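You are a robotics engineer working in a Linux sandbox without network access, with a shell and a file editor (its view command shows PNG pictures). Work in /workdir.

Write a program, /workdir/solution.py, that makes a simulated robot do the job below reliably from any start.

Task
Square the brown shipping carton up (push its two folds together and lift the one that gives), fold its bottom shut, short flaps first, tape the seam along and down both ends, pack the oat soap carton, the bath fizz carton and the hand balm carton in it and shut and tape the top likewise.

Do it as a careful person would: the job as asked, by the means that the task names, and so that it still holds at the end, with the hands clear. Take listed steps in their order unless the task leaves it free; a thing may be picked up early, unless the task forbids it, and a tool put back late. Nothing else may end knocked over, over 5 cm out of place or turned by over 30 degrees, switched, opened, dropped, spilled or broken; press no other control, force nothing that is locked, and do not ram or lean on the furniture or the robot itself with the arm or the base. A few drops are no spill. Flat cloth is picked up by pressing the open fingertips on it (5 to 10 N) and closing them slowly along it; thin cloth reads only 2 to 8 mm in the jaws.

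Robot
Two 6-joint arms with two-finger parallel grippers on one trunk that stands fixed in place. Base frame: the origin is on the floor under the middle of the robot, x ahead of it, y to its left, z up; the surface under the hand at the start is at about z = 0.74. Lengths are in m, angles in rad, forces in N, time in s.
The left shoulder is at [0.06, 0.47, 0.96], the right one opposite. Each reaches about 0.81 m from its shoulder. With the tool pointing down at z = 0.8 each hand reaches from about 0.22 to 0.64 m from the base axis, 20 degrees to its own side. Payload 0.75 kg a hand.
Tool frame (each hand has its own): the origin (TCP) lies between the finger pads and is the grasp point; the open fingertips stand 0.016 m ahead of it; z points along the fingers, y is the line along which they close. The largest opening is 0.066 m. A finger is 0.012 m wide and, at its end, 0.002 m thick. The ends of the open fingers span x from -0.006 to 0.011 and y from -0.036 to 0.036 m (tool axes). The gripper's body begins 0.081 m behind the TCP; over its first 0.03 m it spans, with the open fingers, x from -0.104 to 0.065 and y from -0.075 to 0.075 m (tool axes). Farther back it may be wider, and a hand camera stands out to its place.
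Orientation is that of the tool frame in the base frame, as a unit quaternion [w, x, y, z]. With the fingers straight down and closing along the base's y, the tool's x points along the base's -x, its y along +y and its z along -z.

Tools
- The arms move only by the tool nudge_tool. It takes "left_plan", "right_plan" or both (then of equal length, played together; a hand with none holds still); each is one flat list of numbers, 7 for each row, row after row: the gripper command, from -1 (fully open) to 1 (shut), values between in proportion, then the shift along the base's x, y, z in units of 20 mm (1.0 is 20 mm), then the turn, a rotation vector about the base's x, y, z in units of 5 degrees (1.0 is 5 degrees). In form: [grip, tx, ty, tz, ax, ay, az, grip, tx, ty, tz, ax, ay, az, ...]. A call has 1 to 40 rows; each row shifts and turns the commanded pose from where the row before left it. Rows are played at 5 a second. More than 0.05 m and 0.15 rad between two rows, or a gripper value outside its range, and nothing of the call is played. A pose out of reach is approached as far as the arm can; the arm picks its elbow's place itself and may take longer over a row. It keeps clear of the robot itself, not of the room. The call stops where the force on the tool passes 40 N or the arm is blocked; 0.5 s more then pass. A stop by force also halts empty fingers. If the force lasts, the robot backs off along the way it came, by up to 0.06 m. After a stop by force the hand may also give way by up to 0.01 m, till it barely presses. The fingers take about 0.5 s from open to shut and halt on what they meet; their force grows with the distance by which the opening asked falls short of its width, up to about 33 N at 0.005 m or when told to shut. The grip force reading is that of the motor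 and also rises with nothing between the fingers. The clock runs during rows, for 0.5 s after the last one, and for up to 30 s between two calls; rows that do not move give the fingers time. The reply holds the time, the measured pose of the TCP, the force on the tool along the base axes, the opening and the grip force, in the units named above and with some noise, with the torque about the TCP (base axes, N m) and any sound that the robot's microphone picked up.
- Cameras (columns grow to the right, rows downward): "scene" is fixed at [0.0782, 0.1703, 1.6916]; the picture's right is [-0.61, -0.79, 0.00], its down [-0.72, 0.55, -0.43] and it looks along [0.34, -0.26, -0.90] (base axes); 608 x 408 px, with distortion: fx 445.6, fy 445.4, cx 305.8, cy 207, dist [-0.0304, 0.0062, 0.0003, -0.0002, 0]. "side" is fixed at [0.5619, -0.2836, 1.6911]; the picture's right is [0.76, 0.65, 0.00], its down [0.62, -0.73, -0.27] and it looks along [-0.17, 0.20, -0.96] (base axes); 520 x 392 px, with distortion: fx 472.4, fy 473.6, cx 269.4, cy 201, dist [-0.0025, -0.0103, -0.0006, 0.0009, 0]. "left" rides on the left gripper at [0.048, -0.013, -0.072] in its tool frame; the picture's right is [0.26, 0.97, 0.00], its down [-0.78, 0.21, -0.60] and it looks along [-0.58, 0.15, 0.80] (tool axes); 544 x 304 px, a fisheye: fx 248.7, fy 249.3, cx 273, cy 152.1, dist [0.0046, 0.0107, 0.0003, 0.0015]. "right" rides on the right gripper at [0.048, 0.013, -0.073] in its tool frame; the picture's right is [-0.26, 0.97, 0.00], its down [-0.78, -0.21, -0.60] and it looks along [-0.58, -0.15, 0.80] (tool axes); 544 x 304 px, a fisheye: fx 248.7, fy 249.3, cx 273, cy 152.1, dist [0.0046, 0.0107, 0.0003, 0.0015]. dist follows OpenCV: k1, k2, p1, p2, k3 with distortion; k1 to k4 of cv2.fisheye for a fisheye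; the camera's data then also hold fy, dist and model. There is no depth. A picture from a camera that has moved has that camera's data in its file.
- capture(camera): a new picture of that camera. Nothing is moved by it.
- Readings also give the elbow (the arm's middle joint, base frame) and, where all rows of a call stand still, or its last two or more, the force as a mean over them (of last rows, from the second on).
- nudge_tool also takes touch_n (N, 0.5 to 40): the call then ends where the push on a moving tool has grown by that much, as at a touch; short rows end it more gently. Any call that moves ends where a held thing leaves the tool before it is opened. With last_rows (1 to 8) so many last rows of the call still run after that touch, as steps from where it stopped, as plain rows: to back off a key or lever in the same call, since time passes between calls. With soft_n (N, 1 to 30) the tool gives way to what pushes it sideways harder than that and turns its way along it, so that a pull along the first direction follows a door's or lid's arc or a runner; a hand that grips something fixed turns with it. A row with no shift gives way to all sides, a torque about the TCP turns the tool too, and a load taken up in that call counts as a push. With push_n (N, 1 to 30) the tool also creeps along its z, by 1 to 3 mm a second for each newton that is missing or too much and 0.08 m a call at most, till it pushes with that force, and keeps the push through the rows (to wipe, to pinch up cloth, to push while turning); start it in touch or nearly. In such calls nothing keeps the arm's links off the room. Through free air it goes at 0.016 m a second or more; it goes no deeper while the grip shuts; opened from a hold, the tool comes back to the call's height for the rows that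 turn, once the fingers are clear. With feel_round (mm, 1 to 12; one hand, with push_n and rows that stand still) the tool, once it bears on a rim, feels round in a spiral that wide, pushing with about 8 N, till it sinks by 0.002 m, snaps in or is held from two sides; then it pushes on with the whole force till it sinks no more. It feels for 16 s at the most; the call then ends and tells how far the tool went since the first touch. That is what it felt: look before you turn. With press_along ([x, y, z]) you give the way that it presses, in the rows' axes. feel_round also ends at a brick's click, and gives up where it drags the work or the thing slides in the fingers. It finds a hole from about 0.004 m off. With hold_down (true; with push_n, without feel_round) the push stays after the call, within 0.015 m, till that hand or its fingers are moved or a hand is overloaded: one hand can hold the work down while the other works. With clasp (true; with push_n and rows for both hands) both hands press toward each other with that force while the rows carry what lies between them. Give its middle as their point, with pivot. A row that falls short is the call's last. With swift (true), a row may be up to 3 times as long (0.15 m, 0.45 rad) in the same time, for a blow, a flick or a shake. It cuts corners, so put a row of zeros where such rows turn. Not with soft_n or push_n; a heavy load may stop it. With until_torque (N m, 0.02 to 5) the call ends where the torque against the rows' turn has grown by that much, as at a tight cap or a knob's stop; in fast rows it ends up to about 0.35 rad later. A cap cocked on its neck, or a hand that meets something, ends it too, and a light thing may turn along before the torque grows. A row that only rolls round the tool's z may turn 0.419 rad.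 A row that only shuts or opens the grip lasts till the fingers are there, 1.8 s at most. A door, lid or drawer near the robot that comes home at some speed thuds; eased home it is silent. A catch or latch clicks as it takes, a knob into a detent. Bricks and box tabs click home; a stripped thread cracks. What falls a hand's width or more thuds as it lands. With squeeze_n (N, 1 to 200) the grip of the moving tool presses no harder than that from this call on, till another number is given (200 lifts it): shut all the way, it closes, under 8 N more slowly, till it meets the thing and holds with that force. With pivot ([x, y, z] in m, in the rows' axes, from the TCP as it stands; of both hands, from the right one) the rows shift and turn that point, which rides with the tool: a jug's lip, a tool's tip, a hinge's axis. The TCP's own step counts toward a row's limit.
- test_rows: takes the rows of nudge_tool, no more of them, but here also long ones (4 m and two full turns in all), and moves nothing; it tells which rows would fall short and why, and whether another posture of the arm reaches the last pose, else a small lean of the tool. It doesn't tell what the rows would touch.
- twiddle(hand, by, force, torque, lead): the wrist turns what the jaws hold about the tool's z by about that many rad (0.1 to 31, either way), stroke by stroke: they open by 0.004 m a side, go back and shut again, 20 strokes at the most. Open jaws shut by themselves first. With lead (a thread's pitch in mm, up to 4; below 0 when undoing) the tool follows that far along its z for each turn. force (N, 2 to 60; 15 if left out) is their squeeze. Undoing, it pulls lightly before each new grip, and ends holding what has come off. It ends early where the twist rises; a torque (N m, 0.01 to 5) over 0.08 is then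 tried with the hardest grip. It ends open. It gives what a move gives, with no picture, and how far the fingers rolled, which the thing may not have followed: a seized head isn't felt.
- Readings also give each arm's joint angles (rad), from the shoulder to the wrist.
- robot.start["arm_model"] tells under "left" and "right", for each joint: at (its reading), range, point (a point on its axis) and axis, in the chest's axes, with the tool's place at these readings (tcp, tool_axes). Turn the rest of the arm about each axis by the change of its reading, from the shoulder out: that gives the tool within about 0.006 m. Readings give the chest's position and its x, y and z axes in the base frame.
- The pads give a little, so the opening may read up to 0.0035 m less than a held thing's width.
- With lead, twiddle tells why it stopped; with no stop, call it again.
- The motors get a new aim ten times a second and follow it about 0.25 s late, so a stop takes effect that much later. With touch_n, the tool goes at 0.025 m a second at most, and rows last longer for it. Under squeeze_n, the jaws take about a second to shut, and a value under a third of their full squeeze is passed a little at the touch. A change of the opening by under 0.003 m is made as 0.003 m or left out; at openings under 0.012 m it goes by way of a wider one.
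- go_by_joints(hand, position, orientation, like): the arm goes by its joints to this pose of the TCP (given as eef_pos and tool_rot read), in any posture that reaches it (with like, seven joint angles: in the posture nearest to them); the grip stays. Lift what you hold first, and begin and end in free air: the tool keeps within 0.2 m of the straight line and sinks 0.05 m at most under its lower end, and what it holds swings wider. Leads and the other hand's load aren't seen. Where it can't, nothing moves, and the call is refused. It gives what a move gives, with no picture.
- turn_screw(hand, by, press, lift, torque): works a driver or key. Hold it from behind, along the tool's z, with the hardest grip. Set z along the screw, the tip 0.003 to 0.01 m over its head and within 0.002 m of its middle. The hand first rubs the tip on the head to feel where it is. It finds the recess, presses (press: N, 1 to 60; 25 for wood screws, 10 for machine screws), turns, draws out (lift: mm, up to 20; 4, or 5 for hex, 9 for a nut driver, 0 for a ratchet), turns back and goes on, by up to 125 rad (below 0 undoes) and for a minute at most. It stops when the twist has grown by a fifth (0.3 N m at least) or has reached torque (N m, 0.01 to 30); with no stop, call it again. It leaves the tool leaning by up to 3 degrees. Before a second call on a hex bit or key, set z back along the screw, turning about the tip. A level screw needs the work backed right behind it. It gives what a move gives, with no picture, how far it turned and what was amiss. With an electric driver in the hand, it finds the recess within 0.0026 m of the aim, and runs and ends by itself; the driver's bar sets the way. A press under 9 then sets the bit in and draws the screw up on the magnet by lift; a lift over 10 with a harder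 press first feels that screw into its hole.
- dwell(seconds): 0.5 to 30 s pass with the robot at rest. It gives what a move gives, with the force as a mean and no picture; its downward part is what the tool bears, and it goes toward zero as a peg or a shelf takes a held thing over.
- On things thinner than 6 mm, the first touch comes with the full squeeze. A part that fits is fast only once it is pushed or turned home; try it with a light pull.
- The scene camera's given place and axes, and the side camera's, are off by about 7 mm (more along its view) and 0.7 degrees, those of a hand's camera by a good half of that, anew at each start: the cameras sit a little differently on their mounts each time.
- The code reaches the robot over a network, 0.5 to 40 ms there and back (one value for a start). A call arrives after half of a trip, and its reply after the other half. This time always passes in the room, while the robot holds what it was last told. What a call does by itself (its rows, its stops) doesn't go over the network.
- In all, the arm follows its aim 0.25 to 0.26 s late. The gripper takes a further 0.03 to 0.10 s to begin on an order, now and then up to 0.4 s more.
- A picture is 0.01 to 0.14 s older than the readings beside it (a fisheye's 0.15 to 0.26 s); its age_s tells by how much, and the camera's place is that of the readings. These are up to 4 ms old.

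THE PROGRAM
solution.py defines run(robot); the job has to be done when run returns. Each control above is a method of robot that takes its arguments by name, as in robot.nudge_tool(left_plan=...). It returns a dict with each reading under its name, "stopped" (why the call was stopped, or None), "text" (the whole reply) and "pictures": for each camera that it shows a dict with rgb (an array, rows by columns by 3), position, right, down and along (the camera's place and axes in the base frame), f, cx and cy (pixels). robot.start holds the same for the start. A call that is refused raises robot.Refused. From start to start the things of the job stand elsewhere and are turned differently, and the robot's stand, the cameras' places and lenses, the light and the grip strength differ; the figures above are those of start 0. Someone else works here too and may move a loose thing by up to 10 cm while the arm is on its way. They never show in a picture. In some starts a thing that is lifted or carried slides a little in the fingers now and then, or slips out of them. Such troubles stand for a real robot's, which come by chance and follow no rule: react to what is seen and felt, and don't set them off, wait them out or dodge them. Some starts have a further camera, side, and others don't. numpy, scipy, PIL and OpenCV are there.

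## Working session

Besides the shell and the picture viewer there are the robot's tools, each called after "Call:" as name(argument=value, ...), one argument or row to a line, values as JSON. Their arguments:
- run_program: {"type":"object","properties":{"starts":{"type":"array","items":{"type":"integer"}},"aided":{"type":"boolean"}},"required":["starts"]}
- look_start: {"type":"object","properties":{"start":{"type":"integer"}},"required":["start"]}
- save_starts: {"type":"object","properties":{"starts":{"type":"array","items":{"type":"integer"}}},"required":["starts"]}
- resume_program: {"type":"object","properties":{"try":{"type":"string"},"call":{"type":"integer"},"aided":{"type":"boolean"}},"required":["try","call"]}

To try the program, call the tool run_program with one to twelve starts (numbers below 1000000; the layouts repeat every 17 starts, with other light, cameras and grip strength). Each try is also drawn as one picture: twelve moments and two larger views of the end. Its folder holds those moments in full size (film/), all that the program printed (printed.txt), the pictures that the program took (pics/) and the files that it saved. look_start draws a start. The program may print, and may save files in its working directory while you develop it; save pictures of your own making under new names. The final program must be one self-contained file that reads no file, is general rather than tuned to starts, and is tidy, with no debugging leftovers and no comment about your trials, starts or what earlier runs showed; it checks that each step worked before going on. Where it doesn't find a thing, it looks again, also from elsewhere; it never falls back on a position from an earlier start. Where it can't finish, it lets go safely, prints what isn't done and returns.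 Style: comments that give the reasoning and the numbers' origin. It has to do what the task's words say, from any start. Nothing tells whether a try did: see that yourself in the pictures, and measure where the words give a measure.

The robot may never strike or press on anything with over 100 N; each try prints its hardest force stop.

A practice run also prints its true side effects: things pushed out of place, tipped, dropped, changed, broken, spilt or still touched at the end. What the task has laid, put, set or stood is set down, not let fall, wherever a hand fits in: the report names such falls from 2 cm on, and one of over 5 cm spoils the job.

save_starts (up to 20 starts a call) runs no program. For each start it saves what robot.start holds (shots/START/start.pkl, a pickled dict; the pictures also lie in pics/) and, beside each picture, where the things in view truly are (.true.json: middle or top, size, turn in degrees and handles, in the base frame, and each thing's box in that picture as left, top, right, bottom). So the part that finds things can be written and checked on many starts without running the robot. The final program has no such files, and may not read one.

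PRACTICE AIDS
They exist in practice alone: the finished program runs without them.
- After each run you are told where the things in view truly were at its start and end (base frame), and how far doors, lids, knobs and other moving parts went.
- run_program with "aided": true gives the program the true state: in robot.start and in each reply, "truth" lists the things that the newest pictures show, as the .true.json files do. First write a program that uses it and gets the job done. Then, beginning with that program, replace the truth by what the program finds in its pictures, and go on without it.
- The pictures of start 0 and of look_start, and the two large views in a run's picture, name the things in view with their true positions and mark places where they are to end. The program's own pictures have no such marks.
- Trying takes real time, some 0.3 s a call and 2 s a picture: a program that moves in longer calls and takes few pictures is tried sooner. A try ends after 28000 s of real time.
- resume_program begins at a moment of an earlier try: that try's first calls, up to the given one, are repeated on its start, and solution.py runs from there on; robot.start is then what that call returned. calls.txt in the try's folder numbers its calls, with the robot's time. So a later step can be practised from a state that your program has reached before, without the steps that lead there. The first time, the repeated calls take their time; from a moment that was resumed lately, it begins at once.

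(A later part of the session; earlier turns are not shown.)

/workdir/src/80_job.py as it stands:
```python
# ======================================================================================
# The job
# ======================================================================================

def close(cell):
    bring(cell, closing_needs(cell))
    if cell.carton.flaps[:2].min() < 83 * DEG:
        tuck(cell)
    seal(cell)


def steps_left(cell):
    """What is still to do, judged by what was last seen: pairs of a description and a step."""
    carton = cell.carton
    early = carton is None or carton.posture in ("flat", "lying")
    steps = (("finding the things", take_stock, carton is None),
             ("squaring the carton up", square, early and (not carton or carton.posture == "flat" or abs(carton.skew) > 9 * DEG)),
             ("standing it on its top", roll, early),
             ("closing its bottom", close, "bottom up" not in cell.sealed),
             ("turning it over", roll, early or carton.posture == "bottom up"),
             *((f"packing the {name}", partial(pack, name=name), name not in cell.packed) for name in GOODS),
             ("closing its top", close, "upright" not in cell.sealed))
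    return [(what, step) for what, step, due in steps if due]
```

```bash
cd /workdir; ./st | grep -v "pick_up\|stage\|put_down" | cut -c1-150
```

```text
resume /workdir/runs/062_start8/mark_turned.pk 0.0
STEP packing the oat soap carton wall 0s
   there oat  [-0.4 -1.9 -0.1] -0.6 truth [-1 4 2] -0.2
   there oat  [-0.8 -0.1 -0.3] 0.9 truth [1 3 1] 0.5
   confirm upright found 0.66 off [-1.8 -0.7] -0.7 truth [-2 -150] 0.6
#440 nu stow:1940 t632 r[0.376 -0.109 0.979] e[1 -0 -1][0 0 0] F[2 2 -0] w51 
#441 nu stow:1941 t637 r[0.384 -0.096 0.819] e[-2 -0 4][0 -0 -0] F[-2 -2 -0] w51 
#442 nu stow:1943 t639 r[0.385 -0.101 0.781] e[-2 -0 2][0 -0 0] F[1 4 -2] w51 
#444 nu stow:1945 t645 r[0.373 -0.107 0.981] e[-2 1 1][0 -0 -0] F[0 0 -2] w64 
#449 ca peek:47 t648   C[0.424, -0.129, 0.792] y-85 t90 bB90 bT1 bW92 fB90 fT0 lB90 lT-1 lW88 rB91 rT0 rW88 bath[0.484, 0.281, 0.768] y-52 t0 hand[0.5
MARK 449 call 449
STEP packing the bath fizz carton wall 64s
   there bath [0.2 0.3 0.2] 0.1 truth [-1 5 0] 0.4
   there bath [-0.6 0.1 -0.2] 0.1 truth [1 3 1] 0.2
   confirm upright found 0.76 off [-5.3 -2.7] 0.1 truth [-5 -153] 0.7
#500 nu stow:1940 t712 r[0.379 -0.157 0.978] e[-1 0 -2][-0 0 0] F[2 2 -2] w48 
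#501 nu stow:1940 t713 r[0.379 -0.157 0.981] e[-0 1 1][0 0 0] F[2 3 -2] w48 
#502 nu stow:1941 t718 r[0.390 -0.161 0.820] e[1 0 5][0 -0 -0] F[1 0 -0] w48 
#503 nu stow:1943 t721 r[0.388 -0.156 0.783] e[-1 0 4][0 -0 -0] F[-1 -1 -1] w48 
#505 nu stow:1945 t727 r[0.376 -0.152 0.982] e[-1 0 2][0 -0 0] F[0 -0 -1] w60 
#510 ca peek:47 t731   C[0.424, -0.129, 0.792] y-85 t90 bB90 bT1 bW92 fB90 fT0 lB90 lT-1 lW88 rB90 rT0 rW88 bath[0.365, -0.161, 0.766] y4 t6 hand[0.54
MARK 510 call 510
STEP packing the hand balm carton wall 130s
   there hand [0.2 0.2 0.3] 0.3 truth [-3 6 -0] 0.3
   there hand [-0.8 -0.5 0.4] -0.4 truth [0 2 -1] 0.5
   confirm upright found 0.73 off [1.5 3.1] -0.0 truth [-3 -150] 0.6
#566 nu stow:1940 t801 r[0.359 -0.131 0.978] e[0 -1 -2][-0 0 -0] F[1 3 -2] w38 
#567 nu stow:1940 t802 r[0.359 -0.130 0.979] e[-0 -1 -1][-0 0 0] F[1 1 -3] w38 
#568 nu stow:1941 t807 r[0.368 -0.129 0.819] e[0 1 4][0 -0 0] F[1 1 0] w38 
#569 nu stow:1943 t809 r[0.368 -0.129 0.810] e[0 1 4][1 -0 0] F[1 -0 -0] w38 
#571 nu stow:1945 t814 r[0.362 -0.129 0.981] e[-0 1 1][0 -0 1] F[1 0 -1] w50 
#576 ca peek:47 t817   C[0.424, -0.129, 0.792] y-85 t90 bB90 bT1 bW92 fB90 fT0 lB90 lT-1 lW88 rB90 rT0 rW88 bath[0.365, -0.161, 0.766] y4 t6 hand[0.35
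MARK 576 call 576
STEP closing its top wall 201s
   confirm upright found 0.77 off [1.8 -0.5] 0.3 truth [-2 -150] 0.9
#586 nu shift:1339 t835 l[0.337 -0.006 0.825] e[-1 0 0][0 -0 -0] F[-1 2 0] w0 | r[0.364 -0.262 0.824] e[0 -0 -1][0 0 0] F[-0 -0 1] w0 
#587 nu shift:1341 t840 l[0.278 -0.023 0.823] e[-1 3 -2][0 0 0] F[-1 1 0] w0 | r[0.425 -0.204 0.825] e[2 -2 -0][-0 -0 0] F[-3 0 0] w0 
#588 nu shift:1342 t842 l[0.254 0.005 0.902] e[0 -0 -3][0 -0 0] F[0 -3 -2] w0 | r[0.448 -0.234 0.901] e[0 0 -4][-0 0 0] F[-0 0 -2] w0 
   find upright n2 (0.06,) found 0.70 at [352 -115] -52.2 off [1 0] -1.4 truth [2 -151] 0.8 h1.5 skew -2.9 flaps [0 0 0 0] 0.3s
   confirm upright found 0.64 off [1.0 1.5] 0.0 truth [3 -149] 0.8
#603 nu tuck:1584 t856 l[0.257 0.010 0.879] e[1 -0 1][-0 0 0] F[1 -0 1] w66 | r[0.451 -0.240 0.880] e[1 0 2][-0 -0 0] F[1 -1 1] w66 
#604 nu tuck:1585 t857 r[0.449 -0.239 0.877] e[-2 1 -1][0 0 0] F[0 -0 1] w66 
#605 nu tuck:1585 t858 r[0.450 -0.240 0.876] e[-1 -0 -2][-0 0 0] F[-2 -0 -0] w66 
#606 nu tuck:1587 t861 l[0.287 -0.027 0.865] e[1 1 -1][0 0 0] F[-4 7 4] w66 | r[0.423 -0.207 0.865] e[3 -6 -0][-0 -0 -0] F[3 -3 3] w66 
#607 nu tuck:1589 t862 r[0.422 -0.205 0.863] e[1 -3 -2][-0 0 -0] F[0 -6 2] w65 
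#608 nu tuck:1587 t865 l[0.297 -0.040 0.830] e[1 1 -1][0 0 0] F[-1 3 3] w66 | r[0.411 -0.190 0.829] e[1 -2 -2][-0 0 -0] F[1 -2 5] w66 
#609 nu tuck:1587 t868 l[0.293 -0.036 0.798] e[-1 2 -2][0 1 0] F[1 -0 4] w53 | r[0.414 -0.193 0.798] e[2 -2 -2][-0 -0 -1] F[-2 1 4] w56 
#610 nu tuck:1591 t870 l[0.295 -0.039 0.798] e[2 -2 3][-1 -0 0] F[3 -3 1] w46 | r[0.410 -0.188 0.796] e[-4 5 1][0 0 0] F[-2 -0 3] w46 
#611 nu tuck:1591 t871 l[0.293 -0.036 0.795] e[-0 -0 -0][0 0 0] F[-2 4 4] w35 | r[0.412 -0.190 0.794] e[-0 -0 -0][0 0 0] F[-0 -0 0] w35 stopped in row
#612 nu tuck:1591 t873 l[0.294 -0.037 0.796] e[-0 -0 -0][0 0 0] F[-1 1 -3] w27 | r[0.419 -0.196 0.794] e[-0 -0 -0][0 0 0] F[-0 -1 -2] w28 stopped in r
#613 nu tuck:1591 t874 l[0.293 -0.037 0.796] e[2 -2 5][-0 -0 0] F[-0 -0 -2] w28 | r[0.418 -0.196 0.794] e[3 -1 3][0 -1 0] F[2 -2 -4] w28 
#614 nu tuck:1591 t875 l[0.292 -0.037 0.795] e[1 -3 4][-1 -0 0] F[0 -1 0] w22 | r[0.420 -0.198 0.794] e[4 -3 4][-0 -1 0] F[0 -1 0] w23 
#615 nu tuck:1592 t876 l[0.295 -0.043 0.808] e[1 -4 7][-1 -0 0] F[-0 -0 -2] w54 | r[0.415 -0.188 0.806] e[3 4 6][0 -1 0] F[1 1 -1] w54 
#616 nu tuck:1593 t881 l[0.249 0.015 0.947] e[2 -6 9][-1 -0 -0] F[2 -4 -0] w66 | r[0.463 -0.250 0.948] e[4 2 10][1 -1 -0] F[-4 -1 -1] w64 
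   find upright n2 (0.06,) found 0.69 at [356 -118] -51.5 off [4 0] 0.7 truth [2 -150] 0.5 h-0.9 skew -2.9 flaps [87 86 0 0] 0.6s
DID tuck
MARK 622 call 622
   confirm upright found 0.75 off [0.6 -2.2] -0.0 truth [2 -152] 0.5
#633 nu fold:1604 t902 l[0.425 -0.062 0.892] e[-1 1 -7][1 0 -0] F[5 -6 0] w0 | r[0.284 -0.177 0.899] e[0 -0 -0][-0 -0 -0] F[0 0 1] w64 
#634 nu fold:1605 t903 l[0.428 -0.065 0.903] e[2 -1 3][-0 -0 0] F[6 -5 0] w0 
#635 nu fold:1605 t904 l[0.424 -0.062 0.897] e[-2 1 -3][0 0 -0] F[5 -6 -0] w0 
#636 nu fold:1607 t906 l[0.410 -0.074 0.897] e[3 4 -2][0 1 1] F[6 0 -1] w0 | r[0.301 -0.161 0.899] e[-1 1 -0][0 -0 -0] F[-6 -5 2] w64 
#637 nu fold:1609 t907 l[0.409 -0.078 0.901] e[1 0 2][-0 -0 -0] F[2 6 -1] w0 
#638 nu fold:1607 t909 l[0.397 -0.086 0.894] e[-0 -0 -1][0 -0 -0] F[5 4 1] w0 | r[0.311 -0.153 0.894] e[-1 1 -2][-0 0 0] F[-6 -4 1] w64 
#639 nu fold:1607 t911 l[0.386 -0.095 0.884] e[1 0 -1][-0 -0 -0] F[5 -0 5] w0 | r[0.322 -0.144 0.882] e[-2 0 -2][-0 -0 0] F[-5 -3 4] w64 
#640 nu fold:1609 t912 r[0.322 -0.143 0.883] e[-2 1 -1][-0 1 -0] F[-6 -3 1] w66 
#641 nu fold:1607 t914 l[0.379 -0.101 0.871] e[3 2 2][0 -1 -0] F[3 2 6] w0 | r[0.332 -0.136 0.868] e[-1 1 -1][-0 1 0] F[-5 -3 6] w66 
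#642 nu fold:1609 t915 l[0.378 -0.102 0.869] e[2 1 -0][0 -0 0] F[2 3 7] w0 
#643 nu fold:1607 t917 l[0.374 -0.105 0.850] e[2 2 -1][-0 0 0] F[2 1 7] w0 | r[0.336 -0.133 0.851] e[-1 0 0][-0 0 0] F[-2 0 6] w66 
#644 nu fold:1613 t919 l[0.374 -0.104 0.850] e[2 2 -1][0 -0 0] F[-3 2 4] w0 | r[0.333 -0.139 0.848] e[2 -1 2][0 -0 0] F[2 1 4] w36 
#645 nu fold:1614 t921 r[0.331 -0.141 0.846] e[0 -2 -0][-0 0 -0] F[0 -1 16] w10 
#646 nu fold:1616 t925 l[0.349 -0.080 0.851] e[19 8 0][0 -1 1] F[6 -3 6] w66 
#647 nu fold:1617 t927 l[0.349 -0.080 0.850] e[19 8 3][-0 -1 1] F[3 3 22] w66 
#648 nu bear:457 t928 l[0.348 -0.080 0.850] e[18 9 4][0 -1 1] F[6 -3 13] w66 
#649 nu fold:1619 t931 r[0.316 -0.227 0.945] e[-0 0 0][-0 -0 0] F[1 2 -1] w66 
   find upright n2 (0.06,) found 0.67 at [354 -119] -51.3 off [-1 0] 0.1 truth [3 -151] 0.7 h0.9 skew -2.2 flaps [91 88 90 89] 0.3s
DID fold
MARK 654 call 654
#667 nu fetch_gun:1685 t950 r[0.384 -0.394 0.883] e[-1 1 0][0 0 0] F[0 0 -1] w50 
   there tape [-1.8 -2.7 0.0] -0.7
#671 nu fetch_gun:1687 t955 r[0.445 -0.529 0.792] e[0 -0 1][-0 -0 0] F[1 1 1] w50 
#672 nu fetch_gun:1689 t957 r[0.445 -0.529 0.752] e[1 -1 1][-0 -0 0] F[0 0 1] w50 
#673 nu fetch_gun:1690 t958 r[0.443 -0.529 0.751] e[-1 -0 -0][0 -0 0] F[1 -0 1] w50 
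#674 nu fetch_gun:1691 t960 r[0.443 -0.529 0.749] e[-2 -0 -2][0 0 -0] F[0 -0 3] w22 
#675 nu fetch_gun:1696 t966 r[0.452 -0.523 0.892] e[-4 0 -8][0 1 0] F[0 -0 -6] w22 
#676 nu fetch_gun:1697 t967 r[0.452 -0.523 0.892] e[-4 0 -8][0 1 0] F[1 0 -6] w22 
   grip [48.6 3.8 1.3 0.4]
DID fetch_gun
MARK 678 call 678
   grip [49.0 3.4 1.3 0.6]
#684 nu run_tape:1748 t977 r[0.479 -0.246 0.981] e[0 2 3][0 -0 -0] F[-0 -0 -3] w22 
#685 nu run_tape:1749 t978 r[0.479 -0.247 0.977] e[0 0 -1][-0 -0 0] F[0 -0 -4] w22 
#686 nu run_tape:1751 t980 r[0.462 -0.225 0.974] e[-8 7 -4][0 1 1] F[6 -2 -4] w22  heard: rip
#687 nu run_tape:1752 t983 r[0.461 -0.223 1.020] e[-8 10 -2][1 1 1] F[3 -2 -7] w22  heard: snap, rip, rip
#688 nu run_tape:1754 t985 r[0.463 -0.225 1.041] e[-7 10 -0][1 1 -0] F[1 -0 -6] w22 
#689 nu run_tape:1755 t987 r[0.455 -0.215 1.040] e[-2 4 -1][1 1 -0] F[3 0 -4] w22 
#690 nu run_tape:1755 t988 r[0.457 -0.219 1.040] e[0 1 -1][1 1 -0] F[3 1 -4] w22 
#691 nu run_tape:1756 t989 r[0.458 -0.220 1.040] e[4 -3 0][0 0 -1] F[1 0 10] w22  heard: rip
#692 nu bear:457 t990 r[0.456 -0.220 1.039] e[-0 -5 -0][-0 1 -0] F[1 -0 2] w22 
#693 nu run_tape:1758 t994 r[0.419 -0.175 1.039] e[-3 -1 0][0 1 -0] F[1 -1 2] w22  heard: rip, rip
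#694 nu run_tape:1759 t996 l[0.326 -0.089 0.882] e[-4 -1 -4][1 0 -0] F[0 0 -1] w66 
#695 nu run_tape:1761 t999 l[0.445 -0.034 0.905] e[3 2 1][0 -0 0] F[-2 1 0] w66 
#696 nu run_tape:1764 t1003 r[0.375 -0.119 1.040] e[-3 1 0][1 1 -0] F[-1 -3 4] w22  heard: rip, rip
#697 nu run_tape:1764 t1007 r[0.326 -0.060 1.039] e[-6 1 0][1 1 0] F[0 -3 3] w22  heard: rip, rip
#698 nu run_tape:1765 t1014 r[0.235 0.052 1.003] e[-3 -3 0][0 1 1] F[-1 -4 4] w22  heard: rip
#699 nu run_tape:1765 t1015 r[0.234 0.055 1.000] e[-2 -3 -1][0 1 0] F[-1 -4 2] w22 
#700 nu run_tape:1767 t1020 l[0.391 -0.093 0.851] e[0 -3 4][-0 0 1] F[1 -1 23] w66 
#701 nu bear:457 t1021 l[0.390 -0.090 0.851] e[-1 -0 4][0 -0 -0] F[-3 3 17] w66 
#702 nu run_tape:1769 t1023 r[0.224 0.068 0.999] e[-2 -4 -1][0 1 0] F[0 -6 2] w22  heard: rip
#703 nu run_tape:1770 t1024 r[0.211 0.081 1.001] e[-4 -1 1][1 1 0] F[1 -6 -6] w22 
#704 nu run_tape:1771 t1026 r[0.213 0.080 0.977] e[-2 -1 -1][1 1 0] F[-0 -3 -4] w22 
#705 nu run_tape:1772 t1029 r[0.224 0.074 0.942] e[7 -11 1][-1 0 -1] F[-3 1 -3] w23  heard: rip, rip, snap, rip
#706 nu run_tape:1777 t1030 r[0.227 0.069 0.937] e[5 -12 -7][-2 0 -1] F[-2 9 -5] w23  heard: snap
#707 nu run_tape:1782 t1035 r[0.235 0.059 1.074] e[4 -5 -4][-1 -0 0] F[1 3 -6] w23 
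#708 nu run_tape:1783 t1038 l[0.389 -0.090 0.891] e[-1 0 -5][1 1 -0] F[0 -1 -2] w66 
DID run_tape
MARK 708 call 708
#714 nu return_gun:1709 t1049 r[0.459 -0.521 0.896] e[0 -0 -1][-0 -0 0] F[-1 -1 -4] w22 
#715 nu return_gun:1710 t1052 r[0.455 -0.524 0.821] e[4 -1 4][0 -1 -0] F[-4 -0 -0] w22 
#716 nu return_gun:1712 t1055 r[0.445 -0.525 0.749] e[-1 1 -1][-0 1 0] F[-2 -1 12] w22 
#717 nu return_gun:1715 t1057 r[0.445 -0.525 0.749] e[-2 0 -2][-0 1 0] F[1 -0 1] w50 
#718 nu return_gun:1717 t1060 r[0.444 -0.525 0.834] e[-3 1 -6][-0 1 0] F[-1 0 -3] w50 
   find upright n2 (0.06,) found 0.68 at [355 -119] -51.6 off [-0 1] -0.2 truth [3 -151] 0.4 h-3.2 skew -3.1 flaps [91 88 90 89] 0.4s
#732 ca peek:47 t1071   C[0.411, -0.071, 0.792] y-52 t90 bB90 bT90 bW92 fB90 fT90 lB90 lT91 lW88 rB90 rT90 rW88 bath[0.38, -0.131, 0.766] y38 t6 hand[
MARK 732 call 732
#736 ca peek:47 t1076   C[0.411, -0.071, 0.792] y-52 t90 bB90 bT90 bW92 fT90 lT91 rB90 rT90 rW88 bath[0.38, -0.131, 0.766] y38 t6 hand[0.354, -0.109, 
wall 494s
```

View /workdir/runs/063_start8/film.png

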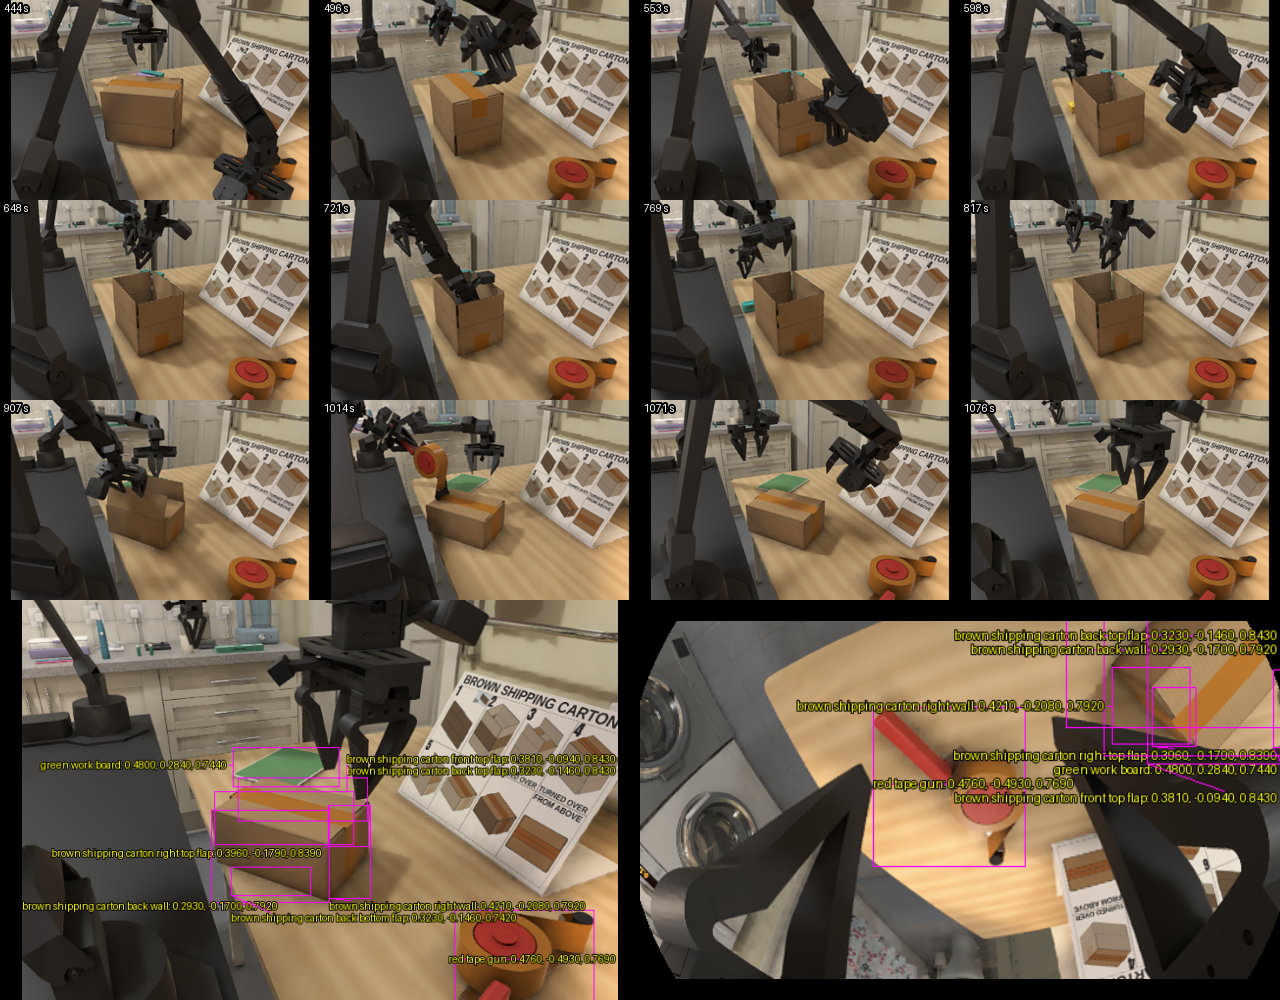

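```bash
cd /workdir && ls src dev && wc -l src/* && cat src/10_geometry.py src/20_arm.py
```

```text
dev:
__pycache__
bot.py
cal.py
cal8.npy
calT8.npy
chk.py
col.py
drv.py
dry.py
edge.py
fitm.py
fitm2.py
gun.py
hooks.py
kin.py
lay.py
lay2.py
layouts.pk
ld.py
opt1.py
prog.py
proto.py
s1.py
sfm.py
sim.py
sites.py
sv.py
tcal.py
tg.py
vis.py

src:
10_geometry.py
20_arm.py
30_camera.py
40_vision.py
50_things.py
55_cell.py
60_moving.py
62_squaring.py
64_flaps.py
66_taping.py
68_packing.py
80_job.py
  136 src/10_geometry.py
  403 src/20_arm.py
  170 src/30_camera.py
  179 src/40_vision.py
  191 src/50_things.py
  205 src/55_cell.py
   79 src/60_moving.py
  135 src/62_squaring.py
  110 src/64_flaps.py
  186 src/66_taping.py
  155 src/68_packing.py
   23 src/80_job.py
 1972 total
import itertools
import re
from dataclasses import dataclass, field, replace
from functools import partial

import cv2
import numpy as np
from scipy.ndimage import gaussian_filter, maximum_filter
from scipy.spatial import cKDTree
from scipy.spatial.transform import Rotation

# ======================================================================================
# Geometry. Lengths are in metres, angles in radians, forces in newtons.
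# ======================================================================================

DEG = np.pi / 180
X, Y, Z = np.eye(3)
TABLE = 0.74  # the calibration is shifted so that the table top lies exactly here


class Trouble(Exception):
    """A step did not work; the text says what was seen or felt."""


def vec(*numbers):
    return np.array(numbers, float)


def length(v):
    return np.linalg.norm(v, axis=-1)


def unit(v):
    return v / length(v)[..., None]


def wrapped(angle, period=2 * np.pi):
    return (angle + period / 2) % period - period / 2


def turned(rotation_vector):
    return Rotation.from_rotvec(rotation_vector).as_matrix()


def turn_of(R):
    return Rotation.from_matrix(R).as_rotvec()


def turn_about(k, angle):
    """The turn about axis k, for one angle or an array of them."""
    R = np.zeros(np.shape(angle) + (3, 3))
    R[..., k, k], R[..., k - 1, k - 2], R[..., k - 2, k - 1] = 1, np.sin(angle), -np.sin(angle)
    R[..., k - 1, k - 1] = R[..., k - 2, k - 2] = np.cos(angle)
    return R


Rx, Ry, Rz = (partial(turn_about, k) for k in range(3))


def axes_from(z, x):
    """Axes with the given z, and x as near to the given one as can be."""
    z = unit(z)
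    x = unit(x - z * (x @ z))
    return np.column_stack([x, np.cross(z, x), z])


DOWN = axes_from(-Z, -X)


def slanted(heading, slant, spin=0.0):
    """Tool axes for fingers that slant from straight down toward `heading` (degrees).

    Without spin the fingers close along a level line; at 90 degrees, in the upright plane.
    """
    return Rz(heading * DEG) @ Ry(-slant * DEG) @ DOWN @ Rz(spin * DEG)


@dataclass(frozen=True)
class Frame:
    """A place and three axes. Called with local coordinates, it gives the point."""

    p: np.ndarray
    R: np.ndarray

    def __call__(self, *local):
        return self.p + self.R @ local

    def __matmul__(self, other):
        return Frame(self(*other.p), self.R @ other.R)

    def inverse(self):
        return Frame(-self.R.T @ self.p, self.R.T)

    def local(self, points):
        return (points - self.p) @ self.R

    def world(self, points):
        return points @ self.R.T + self.p

    @property
    def yaw(self):
        return np.arctan2(self.R[1, 0], self.R[0, 0])


def on_table(x, y, yaw, height=0.0):
    return Frame(vec(x, y, TABLE + height), Rz(yaw))


BASE = Frame(np.zeros(3), np.eye(3))


class Block:
    """A cuboid between two corners that are given in a frame."""

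    def __init__(self, low, high, frame=BASE):
        self.half = np.subtract(high, low) / 2
        self.frame = Frame(frame(*(low + self.half)), frame.R)

    def distance(self, points):
        """From each point to the surface; below zero inside."""
        d = np.abs(self.frame.local(points)) - self.half
        return length(np.maximum(d, 0)) + np.minimum(d.max(-1), 0)

    def skin(self, spacing=0.016):
        """Points all over the surface."""
        ticks = [np.linspace(-1, 1, int(2 * h / spacing) + 2) for h in self.half]
        grid = np.array(list(itertools.product(*ticks)))
        return self.frame.world(grid[np.abs(grid).max(1) == 1] * self.half)


def clearance(points, blocks):
    """The least distance of the points from the blocks; exact only under 0.05 m."""
    low, high = points.min(0), points.max(0)
    middle, radius = (low + high) / 2, length(high - low) / 2
    near = [b for b in blocks if b.distance(middle) < radius + 0.05]
    return min([0.05] + [b.distance(points).min() for b in near])
# ======================================================================================
# The arms
# ======================================================================================

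# Link lengths and joint ranges are those of robot.start["arm_model"]. The reading's third
# joint is fixed at zero and left out. All poses in this program are of the fingertips.
UPPER_ARM = vec(0.0595, 0, 0.3)
FOREARM, WRIST_TO_TIP, TCP_TO_TIP = 0.3, 0.216, 0.016
CRANK = np.arctan2(UPPER_ARM[0], UPPER_ARM[2])
LOWEST = vec(-3.054, -1.815, CRANK + 10 * DEG, -3.054, -1.833, -3.054)  # elbow never straight
HIGHEST = vec(3.054, 1.222, 3.107, 3.054, 2.199, 3.054)
SWING = vec(0.5, 0.5, 0.4, 0.2, 0.2, 0.12)  # about how far the hand moves for each joint's radian
WIDEST = 0.066

# The joints act as springs with dry friction. STIFFNESS (N m per rad) is the force reading
# over the joints' lag; DRAG is the lag that is left after a move in free air.
STIFFNESS = vec(68, 220, 260, 54, 86, 13)
DRAG = vec(0.2, 0.5, 0.4, 0.1, 0.2, 0.1) * DEG
SAG = 8.0  # the arms also droop as if this weight hung from the wrist

# The right gripper, measured in pictures, in mm from the fingertips along the tool's axes.
# The left one is its mirror image.
GRIPPER = np.vstack([Block(vec(*low) / 1000, vec(*high) / 1000).skin() for low, high in (
    ((-35, -75, -118), (30, 75, -97)),     # finger rail
    ((30, 0, -114), (65, 28, -78)),        # hand camera
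    ((-42, -25, -151), (20, 25, -116)),    # motor
    ((-122, -28, -154), (-40, 28, -114)),  # bracket with a second, larger camera
    ((-30, -36, -231), (30, 36, -151)))])  # wrist
# One finger: a chisel of 12 x 2 mm that swells to 56 x 26 mm over its first 54 mm.
FINGER = np.array([(side * (0.006 + 0.022 * swell), back * (0.002 + 0.024 * swell), -depth)
                   for depth in np.arange(0, 0.098, 0.009)
                   for swell in [min(1, depth / 0.054)]
                   for side in (-1, 0, 1) for back in (0, 1)])
SLEEVE = 0.028 * Rz(np.arange(8) * np.pi / 4) @ X  # a ring round the forearm

# Where the hand cameras nominally sit, in the same axes (from the cameras' own data).
MOUNT = {"left": Frame(vec(0.048, -0.013, -0.089), turned([-0.544, -0.419, 1.264])),
         "right": Frame(vec(0.048, 0.013, -0.089), turned([-0.448, -0.583, 1.760]))}


@dataclass(frozen=True)
class Aim:
    """What a hand is to do: fingertip place, tool axes, opening, and a force to exert."""

    tip: np.ndarray
    R: np.ndarray
    gap: float = 0.0
    push: np.ndarray = field(default_factory=lambda: np.zeros(3))

    def but(self, **changes):
        return replace(self, **changes)

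    def shifted(self, step):
        return replace(self, tip=self.tip + step)

    def toward(self, other, part):
        return Aim(self.tip + part * (other.tip - self.tip),
                   turned(part * turn_of(other.R @ self.R.T)) @ self.R,
                   self.gap + part * (other.gap - self.gap),
                   self.push + part * (other.push - self.push))

    def within(self, frame, swivel=0.0, spin=0.0):
        """This aim was given in `frame`; the same in the base frame. The hand may also be
        turned (degrees) about the upright through its tips, and about its own axis."""
        R = Rz(swivel * DEG) @ self.R @ Rz(spin * DEG) if swivel or spin else self.R
        return Aim(frame(*self.tip), frame.R @ R, self.gap, frame.R @ self.push)


class Arm:
    """One arm: its kinematics, its calibration, its last readings and its last order."""

    def __init__(self, name):
        self.name = name
        self.side = 1 if name == "right" else -1  # also the end of the carton that it works at
        self.shoulder = vec(0.06, -0.47 * self.side, 0.96)
        # Six joint offsets, the camera's shift and turn on its mount, the base's shift.
        self.errors = np.zeros(15)
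        self.slack = np.zeros(6)    # -1 to 1: which way each joint's friction last resisted
        self.bias = np.zeros(6)     # correction of place and turn, found by `Rig.trim`
        self.contact = np.zeros(3)  # the point that does the work, in the tool's axes
        self.load = None            # (middle in the tool's axes, weight) of a held thing
        self.held = None            # points on a held thing, in the tool's axes
        self.aim = self.wanted = self.ordered = None
        self.angles = self.residue = self.force = self.gap = None

    # ---- kinematics

    def links(self, q, nominal=False):
        """Fingertip frame, then a point on each joint's axis and that axis."""
        shoulder = self.shoulder if nominal else self.shoulder + self.errors[12:]
        upper = Rz(self.side * q[0]) @ Ry(q[1])
        fore = upper @ Ry(q[2])
        rolled = fore @ Rz(self.side * q[3])
        R = rolled @ Ry(q[4]) @ Rz(self.side * q[5])
        elbow = shoulder + upper @ UPPER_ARM
        wrist = elbow + FOREARM * fore[:, 2]
        points = np.array([shoulder, shoulder, elbow, elbow, wrist, wrist])
        axes = np.array([self.side * Z, upper[:, 1], upper[:, 1], self.side * fore[:, 2],
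                         rolled[:, 1], self.side * R[:, 2]])
        return Frame(wrist + WRIST_TO_TIP * R[:, 2], R), points, axes

    def jacobian(self, q, point):
        _, points, axes = self.links(q)
        return np.vstack([np.cross(axes, point - points).T, axes.T])

    def solve(self, tip, R, bend=1):
        """Joint angles for one pose or many. `bend` is the sign of the wrist's bend."""
        x, y, z = np.moveaxis(tip - WRIST_TO_TIP * R[..., 2] - self.shoulder - self.errors[12:], -1, 0)
        upper, out = length(UPPER_ARM), np.hypot(x, y)
        cosine = (out ** 2 + z ** 2 - upper ** 2 - FOREARM ** 2) / (2 * upper * FOREARM)
        elbow = np.arccos(np.clip(cosine, -1, 1))
        waist = np.arctan2(y, x)
        lift = np.arctan2(out, z) - np.arctan2(FOREARM * np.sin(elbow), upper + FOREARM * np.cos(elbow))
        M = Ry(-lift - elbow) @ Rz(-waist) @ R
        return np.stack([self.side * waist, lift - CRANK, elbow + CRANK,
                         self.side * np.arctan2(bend * M[..., 1, 2], bend * M[..., 0, 2]),
                         bend * np.arccos(np.clip(M[..., 2, 2], -1, 1)),
                         self.side * np.arctan2(bend * M[..., 2, 1], -bend * M[..., 2, 0])], -1)

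    def room(self, q):
        """The least angle left to a joint's end, or to a straight wrist (which is singular)."""
        read = q - self.errors[:6]
        return min(np.min(read - LOWEST), np.min(HIGHEST - read), np.min(np.abs(read[..., 4])))

    def best_bend(self, aims):
        """The room along a path, and the bend that gives it. A joint that jumps has none."""
        tips, turns = np.array([a.tip for a in aims]), np.array([a.R for a in aims])
        paths = {bend: self.solve(tips, turns, bend) for bend in (1, -1)}
        return max((-1 if (np.abs(np.diff(q, axis=0)) > np.pi / 2).any() else self.room(q), bend)
                   for bend, q in paths.items())

    def shape(self, q, gap, bare=0.0):
        """Points on forearm, gripper and what it holds, without the fingers' first `bare` m."""
        hand, (_, _, elbow, _, wrist, _), axes = self.links(q)
        finger = FINGER[FINGER[:, 2] <= -bare] + gap / 2 * Y
        own = [GRIPPER * (1, self.side, 1), finger, finger * (1, -1, 1)]
        if self.held is not None:
            own.append(self.held)
        ring = SLEEVE @ axes_from(axes[3], axes[2]).T
        forearm = np.linspace(elbow, wrist, 12)[:, None] + ring
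        return np.vstack([hand.world(np.vstack(own)), forearm.reshape(-1, 3)])

    # ---- readings

    def take(self, reply):
        self.angles = np.delete(reply[self.name + "_joint angles"], 2)
        tcp = self.links(self.angles, nominal=True)[0](0, 0, -TCP_TO_TIP)
        self.residue = reply[self.name + "_eef_pos"] - tcp  # the place is read more finely
        self.force = np.array(reply[self.name + "_wrist_force"])
        self.gap = reply[self.name + "_width"]

    @property
    def q(self):
        return self.angles + self.errors[:6]

    @property
    def frame(self):
        hand = self.links(self.q)[0]
        return Frame(hand.p + self.residue, hand.R)

    @property
    def tip(self):
        return self.frame.p

    @property
    def bend(self):
        return 1 if self.wanted[4] >= 0 else -1

    @property
    def miss(self):
        """How far the working point and the tool's turn are from the aim."""
        place = Frame(self.aim.tip, self.aim.R)(*self.contact) - self.frame(*self.contact)
        return np.r_[place, turn_of(self.aim.R @ self.frame.R.T)]

    @property
    def busy(self):
        return self.aim.push.any()

    def accept_pose(self):
        """After a stop, the robot's order is the pose that the arm has reached."""
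        self.aim = Aim(self.tip, self.frame.R, self.aim.gap if self.aim else min(self.gap, WIDEST))
        self.wanted, self.ordered = self.q, self.links(self.angles, nominal=True)[0]
        self.bias, self.slack = np.zeros(6), np.zeros(6)

    # ---- orders

    def order(self, aim, bend=None):
        """The joint angles and the pose to ask for, so that the true hand does `aim`."""
        R = turned(self.bias[3:]) @ aim.R
        tip = aim.tip + self.bias[:3] + (aim.R - R) @ self.contact
        q = min((self.solve(tip, R, b) for b in ([bend] if bend else [1, -1])),
                key=lambda option: np.abs(option - self.wanted).sum())
        # A force comes from winding the joints' springs up by its torque. The robot takes a
        # lag of 0.13 rad for a blocked arm.
        forces = [(self.contact, aim.push), (-WRIST_TO_TIP * Z, SAG * Z)]
        if self.load:
            forces.append((self.load[0], self.load[1] * Z))
        torque = sum(force @ self.jacobian(q, tip + R @ point)[:3] for point, force in forces)
        q = q + np.clip(torque / STIFFNESS, -0.105, 0.105)
        # Friction changes sides within the first quarter of a degree of a joint's move.
        self.slack = np.clip(self.slack + (q - self.wanted) / (0.25 * DEG), -1, 1)
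        self.aim, self.wanted = aim, q
        angles = q - self.errors[:6] + self.slack * DRAG
        self.ordered = self.links(angles, nominal=True)[0]
        return angles, self.ordered


def listed(way):
    return way if isinstance(way, list) else [way]


def tcp_of(frame):
    return frame(0, 0, -TCP_TO_TIP)


def parked(arm):
    """High up and out at the side, where a hand is in nobody's way; and the wrist's bend there."""
    return Aim(vec(0.3, -0.45 * arm.side, 1.03), DOWN, arm.aim.gap), 1


class Rig:
    """Both arms, and the blocks that they have to keep clear of."""

    def __init__(self, robot):
        self.robot = robot
        self.left, self.right = self.arms = Arm("left"), Arm("right")
        self.sounds = ""
        self.random = np.random.default_rng(0)
        # The robot's platform overhangs the table, 0.1 m higher, up to x = 0.183.
        self.things = {"table": [Block((0, -1, 0.5), (1.2, 1, TABLE))],
                       "platform": [Block((-0.25, -0.65, 0.77), (0.186, 0.65, 0.842))]}
        for arm in self.arms:
            arm.take(robot.start)
            arm.accept_pose()

    def blocks(self, *without):
        return [b for name, blocks in self.things.items() if name not in without for b in blocks]

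    def other(self, arm):
        return self.left if arm is self.right else self.right

    def call(self, control, **arguments):
        try:
            reply = getattr(self.robot, control)(**arguments)
        except self.robot.Refused as why:
            for arm in self.arms:
                arm.accept_pose()
            raise Trouble(f"the robot refused a move: {why}") from None
        self.sounds += "".join(line for line in reply["text"].split("\n") if "heard" in line)
        for arm in self.arms if "left_eef_pos" in reply else ():
            arm.take(reply)
            ordered = arm.name + "_plan" in arguments or arguments.get("hand") == arm.name
            if ordered and (reply["stopped"] or f"{arm.name} hand out of reach" in reply["text"]):
                arm.accept_pose()
        return reply

    def move(self, ways, step=0.02, turn=5 * DEG, rest=1, **options):
        """Lead one hand or both through aims, {arm: aim or list of aims}, in straight lines.

        A row takes 0.2 s, so `step` and `turn` set the speed; `rest` rows stand still at the end.
        """
        ways = {arm: [arm.aim] + listed(way) for arm, way in ways.items()}
        rows = []
        for legs in zip(*(zip(way, way[1:]) for way in ways.values())):
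            count = 1 + int(max(max(length(b.tip - a.tip) / step, length(turn_of(b.R @ a.R.T)) / turn,
                                    length(b.push - a.push) / 3) for a, b in legs) - 1e-6)
            rows += [[a.toward(b, (k + 1) / count) for a, b in legs] for k in range(count)]
        rows += rows[-1:] * rest
        while rows:
            plans, sent = {arm: [] for arm in ways}, []
            while rows and len(sent) < 34:  # a call takes 40 rows at the most
                sent += self.add_row(plans, rows[0]) * [rows.pop(0)]
            stopped = self.call("nudge_tool", **{a.name + "_plan": p for a, p in plans.items()}, **options)["stopped"]
            if stopped:
                # The robot also stops when a flap that was only pinched leaves the fingers.
                if "held thing" not in stopped or any(arm.held is not None for arm in ways):
                    raise Trouble(stopped)
                row = re.search(r"row (\d+)", stopped)
                rows[:0] = sent[int(row[1]):] if row else []

    @staticmethod
    def add_row(plans, aims):
        """Add a row for each hand, in nudge_tool's units. Returns into how many it had to be cut."""
        steps = []
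        for arm, aim in zip(plans, aims):
            before = arm.ordered
            after = arm.order(aim)[1]
            steps.append((tcp_of(after) - tcp_of(before), turn_of(after.R @ before.R.T)))
        count = 1 + int(max(max(length(shift) / 0.045, length(turn) / 0.14) for shift, turn in steps))
        for plan, aim, (shift, turn) in zip(plans.values(), aims, steps):
            grip = np.clip(1 - 2 * aim.gap / WIDEST, -1, 1)
            plan += [float(n) for n in (grip, *shift / count / 0.02, *turn / count / (5 * DEG))] * count
        return count

    def trim(self, *arms, tries=2, within=0.0015, only=None):
        """Correct the orders by what the hands still miss; along one direction if `only`."""
        for _ in range(tries):
            todo = []
            for arm in arms:
                miss = arm.miss if only is None else np.r_[only * (arm.miss[:3] @ only), 0, 0, 0]
                if length(miss[:3]) > 0.025:
                    raise Trouble(f"something holds the {arm.name} hand back")
                if length(miss[:3]) > within or length(miss[3:]) > 1 * DEG:
                    arm.bias = arm.bias + miss
                    todo.append(arm)
            if not todo:
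                return
            self.move({arm: arm.aim for arm in todo}, rest=2)

    def bear(self, arm, normal):
        """In contact the surface decides where the tips are. Move the order along its normal
        to there, so that the hand presses with just the force of its aim."""
        for _ in range(3):
            if abs(arm.miss[:3] @ normal) > 0.012:
                raise Trouble(f"the {arm.name} hand does not bear on what it should")
            beyond = -(arm.miss + arm.bias)[:3] @ normal
            if abs(beyond) > 0.0007:
                arm.bias = arm.bias + np.r_[beyond * normal, 0, 0, 0]
                self.move({arm: arm.aim}, rest=2)

    def grip(self, arm, gap, **options):
        self.move({arm: arm.aim.but(gap=gap)}, rest=2, **options)

    # ---- moves through free air

    def travel(self, goals):
        """Take hands to aims, {arm: (aim, bend)}, by their joints and round whatever is in the way.

        The hand with the easier way goes first. If there is none, a free hand makes room.
        """
        waiting = dict(goals)
        free = [arm for arm in self.arms if not arm.busy]
        while waiting:
            routes = ((arm, self.route(arm, *goal, attempts)) for attempts in (0, 40, 400) for arm, goal in waiting.items())
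            arm, route = next(((arm, route) for arm, route in routes if route), (None, None))
            if route:
                self.follow(arm, route, waiting.pop(arm)[0].gap)
            else:
                arm = next((arm for arm in free if self.other(arm) in waiting), None)
                route = arm and self.route(arm, *parked(arm), 400)
                if not route:
                    raise Trouble("the hands find no free way")
                self.follow(arm, route, arm.aim.gap)
            free = [other for other in free if other is not arm]

    def park(self, *arms):
        self.travel({arm: parked(arm) for arm in arms})

    def follow(self, arm, route, gap):
        if abs(gap - arm.aim.gap) > 0.002:
            self.move({arm: arm.aim.but(gap=gap)}, rest=0)
        arm.bias = np.zeros(6)
        for start, end in zip(route, route[1:]):
            # Short legs keep go_by_joints on the line in joint space that was checked.
            legs = 1 + int(np.max(np.abs(end - start) / vec(45, 45, 45, 100, 70, 200) / DEG))
            for q in np.linspace(start, end, legs + 1)[1:]:
                hand = arm.links(q)[0]
                angles, ordered = arm.order(Aim(hand.p, hand.R, gap), 1 if q[4] >= 0 else -1)
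                reply = self.call("go_by_joints", hand=arm.name, position=tcp_of(ordered).tolist(),
                                  orientation=np.roll(Rotation.from_matrix(ordered.R).as_quat(), 1).tolist(),
                                  like=np.insert(angles, 2, 0).tolist())
                if reply["stopped"]:
                    raise Trouble(reply["stopped"])

    def route(self, arm, aim, bend, attempts):
        """Joint angles from here to an aim: straight if that is free, else over random stations."""
        blocks, other = self.blocks(), self.other(arm)
        neighbour = cKDTree(other.shape(other.q, other.gap))

        def distances(q):
            points = arm.shape(q, aim.gap)
            return clearance(points, blocks), neighbour.query(points, distance_upper_bound=0.05)[0].min()

        start, goal = arm.solve(arm.aim.tip, arm.aim.R, arm.bend), arm.solve(aim.tip, aim.R, bend)
        if arm.room(goal) <= 0 or distances(goal)[1] < 0.015:
            return None
        ends = [(q, min(distances(q)) - 0.003) for q in (start, goal)]

        def passable(a, b):
            # 25 mm of room, but less near an end that has less itself.
            line = np.linspace(a, b, 3 + int(np.abs(b - a) @ SWING / 0.025))
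            return all(min(distances(q)) >= min([0.025] + [room + 0.03 * np.abs(q - end).max() for end, room in ends])
                       for q in self.random.permutation(line))

        def station(near, scatter):
            hand = arm.links(near)[0]
            q = arm.solve(hand.p + self.random.uniform(0.03, 0.2) * Z, hand.R, 1 if near[4] >= 0 else -1)
            return q + scatter * self.random.normal(size=6) * vec(0.3, 0.2, 0.2, 0.4, 0.3, 0.4)

        if passable(start, goal):
            return [start, goal]
        trees = [[start]], [[goal]]
        for attempt in range(attempts):
            grown, facing = trees[attempt % 2], trees[1 - attempt % 2]
            branch = grown[self.random.integers(len(grown))]
            q = station(branch[-1], min(1.5, attempt / 40))
            x, _, z = arm.links(q)[0].p  # only over the table is the room known
            if len(branch) < 3 and x > 0.14 and z < 1.35 and arm.room(q) > 3 * DEG and passable(branch[-1], q):
                grown.append(branch + [q])
                for match in sorted(facing, key=len)[:8]:
                    if passable(q, match[-1]):
                        return (branch + [q] + match[::-1])[::1 if attempt % 2 == 0 else -1]
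        return None
```

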